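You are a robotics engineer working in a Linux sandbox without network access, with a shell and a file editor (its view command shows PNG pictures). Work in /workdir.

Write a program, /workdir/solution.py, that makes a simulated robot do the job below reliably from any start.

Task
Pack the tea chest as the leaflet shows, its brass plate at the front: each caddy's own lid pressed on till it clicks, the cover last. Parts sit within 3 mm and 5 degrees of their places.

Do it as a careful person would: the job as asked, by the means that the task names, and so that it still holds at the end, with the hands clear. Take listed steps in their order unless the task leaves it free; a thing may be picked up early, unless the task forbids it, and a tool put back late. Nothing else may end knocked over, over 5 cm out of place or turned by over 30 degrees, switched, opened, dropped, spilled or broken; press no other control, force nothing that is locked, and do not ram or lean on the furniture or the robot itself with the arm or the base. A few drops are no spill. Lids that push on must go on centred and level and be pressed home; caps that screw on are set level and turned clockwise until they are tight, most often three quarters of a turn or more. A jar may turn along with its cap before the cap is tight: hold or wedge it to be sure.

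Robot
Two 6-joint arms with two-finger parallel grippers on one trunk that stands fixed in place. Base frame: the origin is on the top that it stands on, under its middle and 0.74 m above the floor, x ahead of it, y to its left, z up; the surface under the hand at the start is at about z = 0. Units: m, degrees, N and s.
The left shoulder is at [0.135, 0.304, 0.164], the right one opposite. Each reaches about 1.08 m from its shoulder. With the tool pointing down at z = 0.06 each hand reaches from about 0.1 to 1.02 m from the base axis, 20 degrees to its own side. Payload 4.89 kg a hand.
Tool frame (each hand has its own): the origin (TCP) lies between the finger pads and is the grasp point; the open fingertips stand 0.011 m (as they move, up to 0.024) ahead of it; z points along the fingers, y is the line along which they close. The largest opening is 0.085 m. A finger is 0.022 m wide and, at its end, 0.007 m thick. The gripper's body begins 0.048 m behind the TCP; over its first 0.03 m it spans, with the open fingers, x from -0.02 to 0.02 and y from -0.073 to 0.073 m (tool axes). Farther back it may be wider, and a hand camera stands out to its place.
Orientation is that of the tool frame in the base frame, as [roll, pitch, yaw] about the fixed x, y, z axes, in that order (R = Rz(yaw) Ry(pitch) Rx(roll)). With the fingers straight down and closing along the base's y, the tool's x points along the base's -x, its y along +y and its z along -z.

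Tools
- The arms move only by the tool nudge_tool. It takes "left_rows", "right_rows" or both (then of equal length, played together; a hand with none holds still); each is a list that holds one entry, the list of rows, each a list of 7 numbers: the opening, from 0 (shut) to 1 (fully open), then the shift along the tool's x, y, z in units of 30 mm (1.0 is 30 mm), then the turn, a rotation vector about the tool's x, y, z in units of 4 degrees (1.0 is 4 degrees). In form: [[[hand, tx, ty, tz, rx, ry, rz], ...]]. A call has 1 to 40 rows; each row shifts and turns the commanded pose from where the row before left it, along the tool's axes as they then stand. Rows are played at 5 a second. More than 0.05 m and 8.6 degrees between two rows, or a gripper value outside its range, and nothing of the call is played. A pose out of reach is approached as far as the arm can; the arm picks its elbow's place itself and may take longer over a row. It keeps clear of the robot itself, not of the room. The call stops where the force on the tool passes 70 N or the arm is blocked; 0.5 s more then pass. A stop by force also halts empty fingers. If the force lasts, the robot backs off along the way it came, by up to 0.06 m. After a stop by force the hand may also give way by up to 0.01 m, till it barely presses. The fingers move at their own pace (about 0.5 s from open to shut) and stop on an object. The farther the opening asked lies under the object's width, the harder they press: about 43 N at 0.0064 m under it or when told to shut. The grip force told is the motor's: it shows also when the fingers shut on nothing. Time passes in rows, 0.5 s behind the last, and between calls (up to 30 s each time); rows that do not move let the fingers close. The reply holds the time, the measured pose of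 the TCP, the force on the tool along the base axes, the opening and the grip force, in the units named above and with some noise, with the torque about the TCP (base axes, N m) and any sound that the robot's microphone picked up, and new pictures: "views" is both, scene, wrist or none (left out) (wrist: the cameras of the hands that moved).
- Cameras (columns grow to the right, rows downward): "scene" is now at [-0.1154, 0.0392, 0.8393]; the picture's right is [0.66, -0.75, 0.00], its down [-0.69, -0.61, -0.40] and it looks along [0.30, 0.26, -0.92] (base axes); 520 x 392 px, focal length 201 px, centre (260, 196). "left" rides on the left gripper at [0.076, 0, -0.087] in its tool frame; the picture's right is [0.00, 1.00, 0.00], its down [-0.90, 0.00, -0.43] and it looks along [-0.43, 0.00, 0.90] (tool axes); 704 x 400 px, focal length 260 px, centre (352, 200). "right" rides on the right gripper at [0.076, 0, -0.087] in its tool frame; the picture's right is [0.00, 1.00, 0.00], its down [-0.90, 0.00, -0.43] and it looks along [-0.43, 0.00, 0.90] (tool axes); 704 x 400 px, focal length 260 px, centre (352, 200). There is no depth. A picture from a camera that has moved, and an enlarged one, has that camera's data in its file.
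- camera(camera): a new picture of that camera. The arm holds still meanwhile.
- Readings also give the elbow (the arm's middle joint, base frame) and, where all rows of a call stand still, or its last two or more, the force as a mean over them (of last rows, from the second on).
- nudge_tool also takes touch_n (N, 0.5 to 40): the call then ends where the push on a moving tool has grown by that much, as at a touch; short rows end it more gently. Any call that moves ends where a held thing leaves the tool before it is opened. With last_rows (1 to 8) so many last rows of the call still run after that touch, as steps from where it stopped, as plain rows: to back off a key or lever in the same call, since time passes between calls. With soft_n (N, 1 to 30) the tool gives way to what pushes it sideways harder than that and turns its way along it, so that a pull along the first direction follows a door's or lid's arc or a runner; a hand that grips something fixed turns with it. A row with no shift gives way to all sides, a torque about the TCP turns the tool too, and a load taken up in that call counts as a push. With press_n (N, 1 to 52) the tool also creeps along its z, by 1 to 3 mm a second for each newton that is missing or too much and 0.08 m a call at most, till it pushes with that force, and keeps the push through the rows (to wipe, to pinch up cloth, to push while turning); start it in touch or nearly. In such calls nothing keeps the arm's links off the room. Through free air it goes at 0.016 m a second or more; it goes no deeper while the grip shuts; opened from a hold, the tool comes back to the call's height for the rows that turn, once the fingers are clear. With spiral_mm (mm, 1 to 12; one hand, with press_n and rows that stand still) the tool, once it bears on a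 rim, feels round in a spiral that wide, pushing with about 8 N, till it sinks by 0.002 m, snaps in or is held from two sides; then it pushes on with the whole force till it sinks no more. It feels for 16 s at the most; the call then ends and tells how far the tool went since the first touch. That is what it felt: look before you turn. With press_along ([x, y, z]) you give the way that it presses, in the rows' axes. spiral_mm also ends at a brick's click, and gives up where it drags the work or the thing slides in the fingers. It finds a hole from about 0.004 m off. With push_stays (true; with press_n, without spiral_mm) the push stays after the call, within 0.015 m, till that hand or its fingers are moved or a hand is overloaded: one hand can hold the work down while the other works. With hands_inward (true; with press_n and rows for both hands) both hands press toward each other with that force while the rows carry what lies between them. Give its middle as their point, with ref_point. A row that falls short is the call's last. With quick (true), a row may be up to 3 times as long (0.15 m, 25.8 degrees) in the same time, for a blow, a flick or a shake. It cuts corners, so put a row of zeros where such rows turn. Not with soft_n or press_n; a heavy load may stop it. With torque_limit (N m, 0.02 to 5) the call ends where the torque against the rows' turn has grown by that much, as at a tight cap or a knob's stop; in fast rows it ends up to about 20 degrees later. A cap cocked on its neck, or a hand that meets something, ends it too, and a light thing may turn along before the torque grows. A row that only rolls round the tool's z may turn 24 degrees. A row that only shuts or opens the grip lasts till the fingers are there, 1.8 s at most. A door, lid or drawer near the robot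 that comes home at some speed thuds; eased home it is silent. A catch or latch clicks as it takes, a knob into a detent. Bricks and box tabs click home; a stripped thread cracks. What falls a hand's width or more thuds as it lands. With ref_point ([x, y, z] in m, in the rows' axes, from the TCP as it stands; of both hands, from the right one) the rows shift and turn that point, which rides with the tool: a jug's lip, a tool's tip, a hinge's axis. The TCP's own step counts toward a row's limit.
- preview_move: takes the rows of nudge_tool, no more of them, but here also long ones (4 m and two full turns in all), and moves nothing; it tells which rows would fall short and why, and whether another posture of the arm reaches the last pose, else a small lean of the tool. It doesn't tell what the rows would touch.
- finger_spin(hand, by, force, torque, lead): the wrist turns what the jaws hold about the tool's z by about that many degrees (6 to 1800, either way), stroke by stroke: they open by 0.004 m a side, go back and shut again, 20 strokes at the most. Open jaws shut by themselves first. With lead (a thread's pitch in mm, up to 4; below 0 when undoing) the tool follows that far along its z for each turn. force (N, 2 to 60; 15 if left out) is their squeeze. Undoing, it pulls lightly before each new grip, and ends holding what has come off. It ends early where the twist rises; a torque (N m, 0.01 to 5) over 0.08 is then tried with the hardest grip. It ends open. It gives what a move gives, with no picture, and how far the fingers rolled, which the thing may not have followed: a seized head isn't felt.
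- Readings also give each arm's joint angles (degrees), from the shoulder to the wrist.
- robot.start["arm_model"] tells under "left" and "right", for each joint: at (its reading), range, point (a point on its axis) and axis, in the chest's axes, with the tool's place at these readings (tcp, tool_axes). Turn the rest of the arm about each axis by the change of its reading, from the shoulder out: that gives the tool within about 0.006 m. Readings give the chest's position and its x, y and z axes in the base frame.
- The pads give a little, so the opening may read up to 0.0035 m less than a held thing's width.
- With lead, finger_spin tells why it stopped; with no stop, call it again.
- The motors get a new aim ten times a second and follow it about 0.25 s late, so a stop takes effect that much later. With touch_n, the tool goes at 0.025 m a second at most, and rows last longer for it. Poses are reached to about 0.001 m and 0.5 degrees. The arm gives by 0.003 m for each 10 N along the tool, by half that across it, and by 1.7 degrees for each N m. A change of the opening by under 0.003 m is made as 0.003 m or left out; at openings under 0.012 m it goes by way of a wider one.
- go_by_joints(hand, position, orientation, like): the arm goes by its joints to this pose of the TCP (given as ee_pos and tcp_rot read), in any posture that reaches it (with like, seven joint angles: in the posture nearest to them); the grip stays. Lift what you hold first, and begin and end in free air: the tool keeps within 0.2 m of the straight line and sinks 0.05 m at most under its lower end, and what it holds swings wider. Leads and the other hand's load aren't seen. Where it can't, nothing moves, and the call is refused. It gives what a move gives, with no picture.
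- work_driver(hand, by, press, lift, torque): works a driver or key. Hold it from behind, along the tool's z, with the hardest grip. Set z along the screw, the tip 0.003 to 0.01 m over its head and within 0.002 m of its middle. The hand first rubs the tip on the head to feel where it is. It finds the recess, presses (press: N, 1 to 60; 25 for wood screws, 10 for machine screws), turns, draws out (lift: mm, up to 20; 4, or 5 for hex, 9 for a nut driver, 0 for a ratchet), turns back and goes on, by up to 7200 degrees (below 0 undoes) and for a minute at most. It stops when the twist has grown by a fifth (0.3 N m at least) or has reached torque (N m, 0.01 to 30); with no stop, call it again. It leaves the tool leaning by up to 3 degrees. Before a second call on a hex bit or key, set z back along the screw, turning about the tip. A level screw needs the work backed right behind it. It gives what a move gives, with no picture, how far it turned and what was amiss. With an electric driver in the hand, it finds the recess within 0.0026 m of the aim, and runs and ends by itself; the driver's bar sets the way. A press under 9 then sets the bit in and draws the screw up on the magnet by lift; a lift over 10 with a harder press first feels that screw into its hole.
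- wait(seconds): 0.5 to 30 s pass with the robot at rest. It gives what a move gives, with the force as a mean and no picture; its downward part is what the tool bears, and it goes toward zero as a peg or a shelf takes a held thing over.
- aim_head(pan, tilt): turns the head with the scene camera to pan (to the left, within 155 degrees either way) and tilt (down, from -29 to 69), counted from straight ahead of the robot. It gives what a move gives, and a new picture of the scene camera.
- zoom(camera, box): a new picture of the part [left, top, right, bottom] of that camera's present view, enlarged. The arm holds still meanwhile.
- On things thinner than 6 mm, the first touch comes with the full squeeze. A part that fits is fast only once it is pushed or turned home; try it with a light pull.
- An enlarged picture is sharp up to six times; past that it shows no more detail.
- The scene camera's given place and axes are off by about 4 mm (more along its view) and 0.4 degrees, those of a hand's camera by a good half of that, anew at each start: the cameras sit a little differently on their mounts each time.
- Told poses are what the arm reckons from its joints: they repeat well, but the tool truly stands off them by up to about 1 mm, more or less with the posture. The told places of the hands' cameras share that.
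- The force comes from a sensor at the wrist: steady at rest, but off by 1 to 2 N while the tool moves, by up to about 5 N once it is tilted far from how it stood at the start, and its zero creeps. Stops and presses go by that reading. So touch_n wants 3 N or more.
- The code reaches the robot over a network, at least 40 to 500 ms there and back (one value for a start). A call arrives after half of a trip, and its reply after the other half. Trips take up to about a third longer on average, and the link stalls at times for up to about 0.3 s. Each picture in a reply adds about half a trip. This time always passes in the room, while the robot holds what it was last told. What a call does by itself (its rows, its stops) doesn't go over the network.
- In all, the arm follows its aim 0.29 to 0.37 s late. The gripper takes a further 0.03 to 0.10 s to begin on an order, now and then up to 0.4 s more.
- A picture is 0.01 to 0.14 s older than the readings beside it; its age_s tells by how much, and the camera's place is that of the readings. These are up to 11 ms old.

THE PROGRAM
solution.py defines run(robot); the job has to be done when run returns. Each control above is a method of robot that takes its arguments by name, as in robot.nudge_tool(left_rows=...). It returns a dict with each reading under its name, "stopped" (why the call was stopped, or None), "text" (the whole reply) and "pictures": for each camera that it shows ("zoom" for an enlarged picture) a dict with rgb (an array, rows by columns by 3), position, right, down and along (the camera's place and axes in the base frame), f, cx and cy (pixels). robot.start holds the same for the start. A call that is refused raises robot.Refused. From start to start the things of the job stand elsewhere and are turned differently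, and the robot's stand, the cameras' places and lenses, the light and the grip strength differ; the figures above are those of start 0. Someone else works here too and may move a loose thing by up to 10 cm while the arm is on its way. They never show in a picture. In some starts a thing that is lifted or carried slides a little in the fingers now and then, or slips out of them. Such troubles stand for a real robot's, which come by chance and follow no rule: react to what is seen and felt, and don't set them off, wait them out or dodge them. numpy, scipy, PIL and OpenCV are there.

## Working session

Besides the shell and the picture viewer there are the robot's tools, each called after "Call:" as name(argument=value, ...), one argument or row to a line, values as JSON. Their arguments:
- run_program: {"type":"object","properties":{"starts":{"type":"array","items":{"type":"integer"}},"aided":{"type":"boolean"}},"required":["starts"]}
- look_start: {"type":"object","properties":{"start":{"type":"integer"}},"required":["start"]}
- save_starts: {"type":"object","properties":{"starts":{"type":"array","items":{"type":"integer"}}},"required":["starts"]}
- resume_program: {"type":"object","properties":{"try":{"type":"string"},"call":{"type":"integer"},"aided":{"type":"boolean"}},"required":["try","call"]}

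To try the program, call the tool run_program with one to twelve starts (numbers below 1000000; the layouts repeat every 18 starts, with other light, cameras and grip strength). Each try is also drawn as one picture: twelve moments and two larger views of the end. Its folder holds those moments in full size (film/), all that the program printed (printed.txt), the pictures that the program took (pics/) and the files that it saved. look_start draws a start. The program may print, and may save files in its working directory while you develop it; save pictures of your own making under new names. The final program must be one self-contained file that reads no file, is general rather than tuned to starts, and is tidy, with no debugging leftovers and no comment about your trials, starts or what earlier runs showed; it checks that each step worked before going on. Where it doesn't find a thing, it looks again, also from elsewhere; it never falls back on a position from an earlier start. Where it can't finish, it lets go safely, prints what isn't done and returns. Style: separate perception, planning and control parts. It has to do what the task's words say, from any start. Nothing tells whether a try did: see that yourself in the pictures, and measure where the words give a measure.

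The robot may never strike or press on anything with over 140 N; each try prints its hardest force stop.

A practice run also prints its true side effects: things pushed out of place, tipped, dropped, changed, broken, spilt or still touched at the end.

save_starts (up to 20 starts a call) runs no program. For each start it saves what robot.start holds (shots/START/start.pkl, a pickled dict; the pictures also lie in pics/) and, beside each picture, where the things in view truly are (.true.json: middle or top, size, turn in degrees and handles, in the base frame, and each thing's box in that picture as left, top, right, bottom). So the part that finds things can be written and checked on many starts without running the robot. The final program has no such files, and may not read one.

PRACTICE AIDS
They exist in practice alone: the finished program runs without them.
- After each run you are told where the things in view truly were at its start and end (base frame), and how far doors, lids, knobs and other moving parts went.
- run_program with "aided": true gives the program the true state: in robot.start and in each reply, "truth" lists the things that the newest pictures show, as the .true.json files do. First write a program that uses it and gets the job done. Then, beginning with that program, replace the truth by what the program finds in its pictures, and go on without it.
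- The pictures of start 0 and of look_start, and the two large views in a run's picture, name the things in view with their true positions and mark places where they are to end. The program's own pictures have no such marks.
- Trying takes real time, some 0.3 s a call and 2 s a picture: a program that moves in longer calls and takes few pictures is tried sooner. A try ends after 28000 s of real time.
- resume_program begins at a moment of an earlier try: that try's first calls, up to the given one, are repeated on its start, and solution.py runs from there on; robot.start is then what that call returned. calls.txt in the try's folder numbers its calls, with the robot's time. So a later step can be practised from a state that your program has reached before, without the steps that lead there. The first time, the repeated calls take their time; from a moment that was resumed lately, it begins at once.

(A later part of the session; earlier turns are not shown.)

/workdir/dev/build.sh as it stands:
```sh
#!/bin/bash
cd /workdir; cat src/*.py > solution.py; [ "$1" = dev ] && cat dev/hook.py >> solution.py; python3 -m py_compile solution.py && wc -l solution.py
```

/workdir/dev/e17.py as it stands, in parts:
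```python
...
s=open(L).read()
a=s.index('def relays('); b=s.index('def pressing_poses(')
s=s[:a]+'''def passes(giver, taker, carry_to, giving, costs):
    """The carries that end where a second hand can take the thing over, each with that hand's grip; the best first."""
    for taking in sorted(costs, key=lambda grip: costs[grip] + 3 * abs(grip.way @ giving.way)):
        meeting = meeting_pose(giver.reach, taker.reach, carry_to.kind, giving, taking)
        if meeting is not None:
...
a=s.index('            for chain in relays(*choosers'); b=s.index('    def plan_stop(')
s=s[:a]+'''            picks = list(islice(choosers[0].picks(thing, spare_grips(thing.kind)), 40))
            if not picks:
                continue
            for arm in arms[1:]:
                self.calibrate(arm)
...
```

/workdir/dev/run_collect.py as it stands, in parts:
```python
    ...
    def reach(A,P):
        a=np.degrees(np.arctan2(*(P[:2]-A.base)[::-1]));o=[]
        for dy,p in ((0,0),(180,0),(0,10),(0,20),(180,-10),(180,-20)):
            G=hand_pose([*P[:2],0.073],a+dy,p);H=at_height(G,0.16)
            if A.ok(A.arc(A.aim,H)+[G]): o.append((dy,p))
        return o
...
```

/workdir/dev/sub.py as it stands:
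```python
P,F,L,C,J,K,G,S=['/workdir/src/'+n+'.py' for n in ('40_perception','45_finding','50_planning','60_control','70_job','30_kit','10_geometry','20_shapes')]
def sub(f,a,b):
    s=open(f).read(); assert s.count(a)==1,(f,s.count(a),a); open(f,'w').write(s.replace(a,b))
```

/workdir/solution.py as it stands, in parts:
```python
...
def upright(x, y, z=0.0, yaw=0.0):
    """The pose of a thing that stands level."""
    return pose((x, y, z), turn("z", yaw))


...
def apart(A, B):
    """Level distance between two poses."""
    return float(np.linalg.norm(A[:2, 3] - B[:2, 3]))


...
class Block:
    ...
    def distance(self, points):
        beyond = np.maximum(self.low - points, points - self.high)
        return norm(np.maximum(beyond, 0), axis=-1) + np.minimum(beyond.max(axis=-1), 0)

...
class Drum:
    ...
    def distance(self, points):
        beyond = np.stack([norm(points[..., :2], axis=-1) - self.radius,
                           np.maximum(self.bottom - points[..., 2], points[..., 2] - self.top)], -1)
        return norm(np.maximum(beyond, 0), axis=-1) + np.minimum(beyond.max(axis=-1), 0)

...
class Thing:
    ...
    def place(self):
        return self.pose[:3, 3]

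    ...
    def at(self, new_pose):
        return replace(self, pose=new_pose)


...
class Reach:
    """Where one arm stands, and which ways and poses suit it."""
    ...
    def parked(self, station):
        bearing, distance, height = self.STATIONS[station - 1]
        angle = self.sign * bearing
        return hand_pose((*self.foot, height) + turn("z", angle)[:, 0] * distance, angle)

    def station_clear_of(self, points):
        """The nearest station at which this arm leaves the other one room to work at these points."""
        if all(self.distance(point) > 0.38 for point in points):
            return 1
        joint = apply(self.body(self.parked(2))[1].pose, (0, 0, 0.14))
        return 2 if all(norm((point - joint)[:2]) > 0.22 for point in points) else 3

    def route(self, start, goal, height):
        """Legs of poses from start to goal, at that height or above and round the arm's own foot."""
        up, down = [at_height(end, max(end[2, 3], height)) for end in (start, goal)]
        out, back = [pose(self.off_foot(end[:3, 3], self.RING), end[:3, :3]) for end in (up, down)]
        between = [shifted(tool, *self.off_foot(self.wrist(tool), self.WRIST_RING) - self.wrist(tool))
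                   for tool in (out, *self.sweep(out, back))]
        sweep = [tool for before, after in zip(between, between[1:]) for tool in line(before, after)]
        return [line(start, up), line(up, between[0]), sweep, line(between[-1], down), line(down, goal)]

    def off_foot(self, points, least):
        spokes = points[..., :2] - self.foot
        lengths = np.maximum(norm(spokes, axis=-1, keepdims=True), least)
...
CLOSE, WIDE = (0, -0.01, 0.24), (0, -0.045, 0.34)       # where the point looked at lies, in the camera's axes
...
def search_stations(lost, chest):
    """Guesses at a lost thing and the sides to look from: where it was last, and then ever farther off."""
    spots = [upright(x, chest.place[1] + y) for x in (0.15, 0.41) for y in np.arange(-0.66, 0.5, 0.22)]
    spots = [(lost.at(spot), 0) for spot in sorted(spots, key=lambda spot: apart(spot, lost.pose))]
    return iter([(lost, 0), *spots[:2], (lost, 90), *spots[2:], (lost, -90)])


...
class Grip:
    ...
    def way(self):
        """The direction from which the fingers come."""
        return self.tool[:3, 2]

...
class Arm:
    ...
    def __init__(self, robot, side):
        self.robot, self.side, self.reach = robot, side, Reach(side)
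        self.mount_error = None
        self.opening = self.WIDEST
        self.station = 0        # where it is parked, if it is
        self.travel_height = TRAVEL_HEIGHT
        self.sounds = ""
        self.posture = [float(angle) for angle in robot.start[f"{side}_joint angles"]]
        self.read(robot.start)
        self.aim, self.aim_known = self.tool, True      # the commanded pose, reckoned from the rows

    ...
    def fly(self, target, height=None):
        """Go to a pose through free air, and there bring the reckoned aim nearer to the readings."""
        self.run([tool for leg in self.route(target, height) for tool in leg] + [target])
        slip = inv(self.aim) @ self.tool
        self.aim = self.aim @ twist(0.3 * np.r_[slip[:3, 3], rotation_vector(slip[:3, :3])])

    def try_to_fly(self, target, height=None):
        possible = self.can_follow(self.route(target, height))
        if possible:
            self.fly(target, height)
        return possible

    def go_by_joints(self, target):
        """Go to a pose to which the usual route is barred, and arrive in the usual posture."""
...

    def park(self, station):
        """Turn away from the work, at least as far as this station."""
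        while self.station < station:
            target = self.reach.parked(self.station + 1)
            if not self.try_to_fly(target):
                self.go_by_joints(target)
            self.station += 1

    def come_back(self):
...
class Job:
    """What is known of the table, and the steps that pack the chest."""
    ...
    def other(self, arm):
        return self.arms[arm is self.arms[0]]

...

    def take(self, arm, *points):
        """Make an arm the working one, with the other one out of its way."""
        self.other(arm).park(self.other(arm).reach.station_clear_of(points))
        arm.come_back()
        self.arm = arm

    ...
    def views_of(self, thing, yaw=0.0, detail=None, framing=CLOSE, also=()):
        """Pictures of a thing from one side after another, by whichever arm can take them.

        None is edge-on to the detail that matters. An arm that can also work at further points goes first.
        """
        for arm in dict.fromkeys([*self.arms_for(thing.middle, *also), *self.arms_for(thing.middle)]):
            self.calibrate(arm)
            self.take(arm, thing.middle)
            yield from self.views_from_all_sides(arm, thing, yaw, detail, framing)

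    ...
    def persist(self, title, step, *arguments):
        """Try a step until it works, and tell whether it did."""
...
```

View /workdir/pics/a.png

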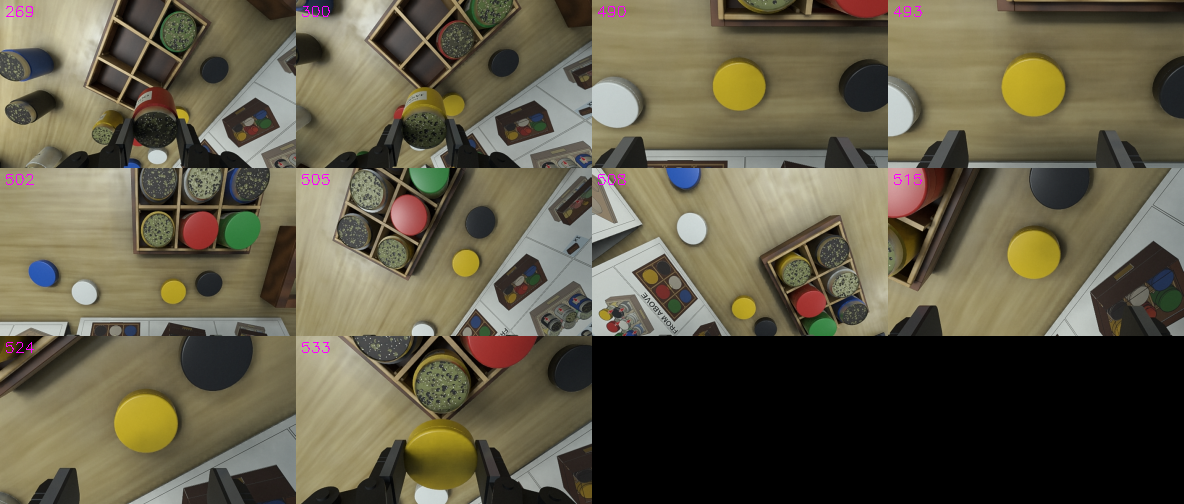

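```bash
cd /workdir; sed -n 148,205p src/50_planning.py | cut -c1-160; grep -n "station" src/70_job.py | cut -c1-160; sed -n 298,386p src/70_job.py | cut -c1-160
```

```text
SURVEY_SPOTS = [(0.2, 0.2), (0.34, 0.2), (0.2, -0.2), (0.34, -0.2), (0.2, 0.62), (0.34, 0.62),
                (0.34, 0.42), (0.28, 0.0), (0.34, -0.45), (0.42, 0.2), (0.42, -0.2), (0.34, 0.85)]
MAIN_SPOTS = 6
CLOSE, WIDE = (0, -0.01, 0.24), (0, -0.045, 0.34)       # where the point looked at lies, in the camera's axes


def viewpoints(reach, point, yaw, framing):
    """Tool poses from which the hand's camera sees a point, those nearest to this yaw first."""
    def cost(tool):
        return reach.strain(tool) + awkwardness(upright(0, 0, 0, -yaw) @ tool)

    tools = [hand_pose(point, yaw + aside, lean) @ pose(-apply(HAND_CAMERA, framing))
             for aside in range(-180, 180, 30) for lean in (0, -15, 15)]
    return sorted((tool for tool in tools if np.isfinite(cost(tool)) and tool[2, 3] > 0.125), key=cost)


def search_stations(lost, chest):
    """Guesses at a lost thing and the sides to look from: where it was last, and then ever farther off."""
    spots = [upright(x, chest.place[1] + y) for x in (0.15, 0.41) for y in np.arange(-0.66, 0.5, 0.22)]
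    spots = [(lost.at(spot), 0) for spot in sorted(spots, key=lambda spot: apart(spot, lost.pose))]
    return iter([(lost, 0), *spots[:2], (lost, 90), *spots[2:], (lost, -90)])


# ---------------------------------------------------------------- planning: grips

@dataclass(frozen=True, eq=False)
class Grip:
    """The tool's pose in a thing's axes, the width that the fingers close on, and their opening before."""
    tool: np.ndarray
    width: float
    opening: float
    cost: float
    grounded: bool = False      # the fingertips have to go down to what the thing lies on
    righting: np.ndarray = field(default_factory=pose)      # how the closing fingers move the thing

    @property
    def release_opening(self):
        return self.width + 0.007

    @property
    def rights(self):
        return np.trace(self.righting) < 3.99

    @property
    def is_plain(self):
        return not (self.grounded or self.rights) and self.opening > self.width + 0.01

    @property
    def way(self):
        """The direction from which the fingers come."""
        return self.tool[:3, 2]

    def is_like(self, other):
        change = inv(self.tool) @ other.tool
        return norm(change[:3, 3]) < 0.008 and np.degrees(norm(rotation_vector(change[:3, :3]))) < 10

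    def pick(self, thing):
        return thing.pose @ self.righting @ self.tool
32:        self.astray = {}        # for each thing that is not where it was, the stations left to look from
54:            shooing = self.other(arm).reach.station_clear_of(points) > max(self.other(arm).station, 1)
63:        self.other(arm).park(self.other(arm).reach.station_clear_of(points))
114:        station = max(idle.station, idle.reach.station_clear_of(points))
115:        return self.others(but) + idle.reach.body(idle.reach.parked(station))
143:        stations = [] if near is None else [(near[:2], yaw) for yaw in (0, 70, -70)]
145:        stations += [(spot, yaw) for yaw in (0, 70) for spot in SURVEY_SPOTS]
146:        for visited, (spot, yaw) in enumerate(stations):
162:        self.astray.setdefault(name, search_stations(self.things[name], self.things["chest"]))
177:                if not any(self.locate(name, *station, missing) for station in self.astray[name]):
        for arm in self.arms_for(*points):
            chooser = self.chooser(arm, name, points)
            for carry in islice(chooser.carries(thing, goals, grips), 30):
                self.calibrate(arm)
                self.take(arm, *points)
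                if arm.can_make(carry):
                    return Move(name, arm, carry, base, inv(base_pose) @ carry.goal)
                chooser.barred |= {fingerprint(tool) for tool in (carry.pick, carry.drop) if not arm.can_work_at(tool)}
        return None

    def plan_relay(self, name, base, seats):
        """A move that takes a thing to one of these seats by way of both hands, or None."""
        thing, base_pose = self.things[name], self.pose_of(base)
        goals = [base_pose @ seat for seat in seats]
        for giver in self.arms_for(thing.middle) if goals else ():
            arms = giver, self.other(giver), giver
            choosers = [self.chooser(arm, name, [thing.middle, goals[0][:3, 3]]) for arm in arms[:2]]
            picks = list(islice(choosers[0].picks(thing, spare_grips(thing.kind)), 40))
            if not picks:
                continue
            for arm in arms[1:]:
                self.calibrate(arm)
            self.take(giver, thing.middle)
            picks = list(islice((grip for grip in picks if giver.can_work_at(grip.pick(thing))), 8))
            begun = (chain for chain in relays(*choosers, thing, picks, goals) if giver.can_make(chain[0]))
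            chains = list(islice(begun, 30))
            for arm in arms[:2] if chains else ():      # each is to be tried out with the other one aside
                arm.come_back()
                arm.park(1)
            for chain in chains:
                if all(arm.can_make(carry) for arm, carry in zip(arms[1:], chain[1:])):
                    self.take(giver, thing.middle)
                    move = Move(name, arms[len(chain) - 1], chain[-1], base, inv(base_pose) @ chain[-1].goal)
                    for arm, carry in reversed(list(zip(arms, chain[:-1]))):
                        move = Move(name, arm, carry, None, carry.goal, onward=move)
                    return move
        return None

    def plan_stop(self, name, base, seats):
        """A move that stands a thing at one of these seats by whatever grips, or None."""
        thing = self.things[name]
        gentle = [grip for grip in spare_grips(thing.kind) if grip.way[2] < -0.8 and abs(grip.pick(thing)[2, 0]) < 0.6]
        return (thing.stands and self.plan(name, base, seats, GRIPS[thing.kind]) or self.plan(name, base, seats, gentle)
                or thing.kind is not COVER and self.plan_relay(name, base, seats) or None)

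    def plan_to_seat(self, part):
        if not self.things[part.name].stands or (part.kind is CADDY and part.name not in self.labels_read):
            return None
        base = caddy_for(part.name) if part.kind is LID else "chest"
        seat = upright(0, 0, 0.05) if part.kind is LID else part.seat
        seats = [seat @ upright(0, 0, 0, yaw) for yaw in same_looking_turns(part.kind)]
        return self.plan(part.name, base, seats, GRIPS[part.kind])

    def plan_twin_to_seat(self, part):
        """The short dividers are alike: where the first has fallen, the second may take its place."""
        names = [name for name, thing in self.things.items() if thing.kind is SHORT and name not in self.packed]
        thing = self.things[part.name]
        at_the_chest = room(thing, [working_space(self.things["chest"])]) < 0
        if part.name not in names or len(names) < 2 or thing.stands or at_the_chest:
            return None
        twins = [self.things[name] for name in names]
        self.things.update(zip(names, twins[::-1]))
        move = self.plan_to_seat(part)
        if not move:
            self.things.update(zip(names, twins))
        return move

    def bare_patches(self, name, seats, reaches, keep_off=()):
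        """Patches of table with room for a thing at these seats, that are seen to be bare; the best first."""
        views, given = [], []
        obstacles = [*self.others(name), *keep_off]
        for patch in islice(free_patches(self.things[name], seats, self.things["chest"], reaches, obstacles), 600):
            if any(apart(patch.pose, before) < 0.05 for before in given):
                continue
            if not any(view.frames(footprint(patch)).all() for view in views):
                views += self.survey(patch.place[:2] + (0.05, 0), 0)
            if any(is_bare(view, patch, self.others()) for view in views):
                given.append(patch.pose)
                yield patch.pose

    def plan_to_table(self, name, keep_off=()):
        """A move that stands a thing on bare table, where it is easier to get at; or None."""
        seats = seats_on_table(self.things[name])
        nearest = [min((arm.reach for arm in self.arms), key=lambda reach: abs(reach.distance(point) - 0.55))
                   for point in (self.things[name].place, self.things["chest"].place)]
        moves = (self.plan_stop(name, None, [patch @ seat for seat in seats])
                 for patch in islice(self.bare_patches(name, seats, nearest, keep_off), 4))
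        return next(filter(None, moves), None)
```

```bash
cd /workdir/dev; cat > e26.py <<'E'
from sub import *
sub(C,'''        self.station = 0        # where it is parked, if it is
''','''        self.station = 0        # where it is parked, if it is
        self.safe_station, self.last_station = 2, 3     # the farthest that is taken to be free, and that may be
''')
sub(C,'''    def park(self, station):
        """Turn away from the work, at least as far as this station."""
        while self.station < station:
            target = self.reach.parked(self.station + 1)
            if not self.try_to_fly(target):
                self.go_by_joints(target)
            self.station += 1
''','''    def station_clear_of(self, points):
        return min(self.reach.station_clear_of(points), self.last_station)

    def park(self, station):
        """Turn away from the work, at least as far as this station. If the room bars the way, keep off for good."""
        while self.station < station:
            target = self.reach.parked(self.station + 1)
            try:
                if not self.try_to_fly(target):
                    self.go_by_joints(target)
            except Setback as setback:
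                if self.station and "outside" in str(setback):
                    self.safe_station = self.last_station = self.station
                    self.fly(self.reach.parked(self.station))
                raise
            self.station += 1
            self.safe_station = max(self.safe_station, self.station)
''')
sub(J,"shooing = self.other(arm).reach.station_clear_of(points) >","shooing = self.other(arm).station_clear_of(points) >")
sub(J,"max(idle.station, idle.reach.station_clear_of(points))","max(idle.station, idle.station_clear_of(points))")
sub(J,'''    def take(self, arm, *points):
        """Make an arm the working one, with the other one out of its way."""
        self.other(arm).park(self.other(arm).reach.station_clear_of(points))
''','''    def take(self, arm, *points, to_search=False):
        """Make an arm the working one, with the other one out of its way.

        For a mere search that one's shoulder is not swung out to where unknown things may stand.
        """
        idle = self.other(arm)
        idle.park(min(idle.station_clear_of(points), idle.safe_station if to_search else idle.last_station))
''')
sub(J,'''            self.take(arm, thing.middle)
            yield from''','''            self.take(arm, thing.middle, to_search=framing is WIDE)
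            yield from''')
E
python3 e26.py; cd ..; dev/build.sh dev; cat >> solution.py <<'E'
def _pack(s):
    s.persist("taking stock", s.take_stock)
    lost = s.things["blue lid"]
    for spot in ((0.15, 0.426), (0.41, 0.426), (0.15, -0.454)):
        n = len(list(islice(s.views_of(lost.at(upright(*spot)), 0, framing=WIDE), 3)))
        print(spot, 'views', n, 'by', s.arm.side, [(a.station, a.safe_station, a.last_station) for a in s.arms])
    for _ in range(2):
        s.persist("close", lambda: print('views', len(list(islice(s.views_of(lost.at(upright(0.16, 0.36))), 3)))))
        print([(a.station, a.safe_station, a.last_station) for a in s.arms])
    s.persist("withdrawing", s.withdraw)
Job.pack = _pack
E
```

```text
2737 solution.py
```

Call:
run_program(
  starts=[1032],
)

```text
start 1032: the program ran to its end; ended at 183 s after 120 calls; force stops 0; side effects: none; picture: runs/064_start1032/film.png
truly, at the start (base frame, m): long divider middle [0.287, 0.22, 0.026], turned -90.0 degrees; short divider middle [0.247, 0.22, 0.026], turned -90.0 degrees; short divider middle [0.207, 0.22, 0.026], turned -90.0 degrees; green tea caddy middle [0.29, -0.244, 0.03], turned -85.0 degrees; red tea caddy middle [0.067, -0.197, 0.03], turned -17.0 degrees; yellow tea caddy middle [0.281, -0.16, 0.03], turned -80.0 degrees; blue tea caddy middle [0.115, -0.113, 0.03], turned -102.0 degrees; white tea caddy middle [0.198, -0.363, 0.03], turned -65.0 degrees; black tea caddy middle [0.167, -0.228, 0.03], turned -115.0 degrees; chest cover middle [0.374, 0.201, 0.037], turned -90.0 degrees; green caddy lid middle [0.396, -0.34, 0.008], turned -120.0 degrees; red caddy lid middle [0.372, -0.176, 0.008], turned -83.0 degrees; yellow caddy lid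 middle [0.412, -0.1, 0.008], turned -90.0 degrees; blue caddy lid middle [0.444, -0.254, 0.008], turned -64.0 degrees; white caddy lid middle [0.447, -0.18, 0.008], turned -90.0 degrees; black caddy lid middle [0.423, -0.02, 0.008], turned 164.0 degrees
truly, at the end (base frame, m): long divider middle [0.287, 0.22, 0.026], turned -90.0 degrees; short divider middle [0.247, 0.22, 0.026], turned -90.0 degrees; short divider middle [0.207, 0.22, 0.026], turned -90.0 degrees; green tea caddy middle [0.29, -0.244, 0.03], turned -85.0 degrees; red tea caddy middle [0.067, -0.197, 0.03], turned -17.0 degrees; yellow tea caddy middle [0.281, -0.16, 0.03], turned -80.0 degrees; blue tea caddy middle [0.115, -0.113, 0.03], turned -102.0 degrees; white tea caddy middle [0.198, -0.363, 0.03], turned -65.0 degrees; black tea caddy middle [0.167, -0.228, 0.03], turned -115.0 degrees; chest cover middle [0.374, 0.201, 0.037], turned -90.0 degrees; green caddy lid middle [0.396, -0.34, 0.008], turned -120.0 degrees; red caddy lid middle [0.372, -0.176, 0.008], turned -83.0 degrees; yellow caddy lid middle [0.412, -0.1, 0.008], turned -90.0 degrees; blue caddy lid middle [0.444, -0.254, 0.008], turned -64.0 degrees; white caddy lid middle [0.447, -0.18, 0.008], turned -90.0 degrees; black caddy lid middle [0.423, -0.02, 0.008], turned 164.0 degrees
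(0.15, 0.426) views 0 by right [(2, 2, 3), (0, 2, 3)]
(0.41, 0.426) views 3 by left [(0, 2, 3), (1, 2, 3)]
(0.15, -0.454) views 0 by left [(0, 2, 3), (2, 2, 3)]
close: the left arm stopped: stopped in row 12 (left hand): the arm was blocked (upper arm on something outside); the commanded pose is now the measured one
views 2
[(0, 2, 2), (1, 2, 3)]
views 2
[(0, 2, 2), (1, 2, 3)]
0 done real 132 cpu 13 sim 183 calls 120 pics 23
```

```bash
cd /workdir/dev; cat > e27.py <<'E'
from sub import *
sub(C,'''        self.safe_station, self.last_station = 2, 3     # the farthest that is taken to be free, and that may be
''','''        self.last_station = len(Reach.STATIONS)
''')
sub(C,"self.safe_station = self.last_station = self.station","self.last_station = self.station")
sub(C,'''            self.safe_station = max(self.safe_station, self.station)
''','')
sub(J,'''    def take(self, arm, *points, to_search=False):
        """Make an arm the working one, with the other one out of its way.

        For a mere search that one's shoulder is not swung out to where unknown things may stand.
        """
        idle = self.other(arm)
        idle.park(min(idle.station_clear_of(points), idle.safe_station if to_search else idle.last_station))
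''','''    def take(self, arm, *points):
        """Make an arm the working one, with the other one out of its way."""
        self.other(arm).park(self.other(arm).station_clear_of(points))
''')
sub(J,"self.take(arm, thing.middle, to_search=framing is WIDE)","self.take(arm, thing.middle)")
sub(L,'''def search_stations(lost, chest):
    """Guesses at a lost thing and the sides to look from: where it was last, and then ever farther off."""
    spots = [upright(x, chest.place[1] + y) for x in (0.15, 0.41) for y in np.arange(-0.66, 0.5, 0.22)]
    spots = [(lost.at(spot), 0) for spot in sorted(spots, key=lambda spot: apart(spot, lost.pose))]
    return iter([(lost, 0), *spots[:2], (lost, 90), *spots[2:], (lost, -90)])
''','''def search_stations(lost, chest, reaches):
    """Guesses at a lost thing and the sides to look from: where it was last, and then ever farther off.

    Spots at an arm's foot come late, for that arm has to swing out to where unknown things may stand.
    """
    def lateness(spot):
        return any(reach.distance(spot[:3, 3]) < 0.15 for reach in reaches), apart(spot, lost.pose)

    spots = [upright(x, chest.place[1] + y) for x in (0.15, 0.41) for y in np.arange(-0.66, 0.5, 0.22)]
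    spots = [(lost.at(spot), 0) for spot in sorted(spots, key=lateness)]
    return iter([(lost, 0), *spots[:2], (lost, 90), *spots[2:], (lost, -90)])
''')
sub(J,'''        self.astray.setdefault(name, search_stations(self.things[name], self.things["chest"]))
''','''        reaches = [arm.reach for arm in self.arms]
        self.astray.setdefault(name, search_stations(self.things[name], self.things["chest"], reaches))
''')
E
python3 e27.py; cd ..; dev/build.sh dev; grep -n "safe_station\|to_search" solution.py | head -3; cat dev/mkdrop.sh | cut -c1-200
```

```text
2739 solution.py
#!/bin/bash
cd /workdir; dev/build.sh dev; cat dev/hook_drop.py >> solution.py; echo "$1" >> solution.py; python3 -m py_compile solution.py
```

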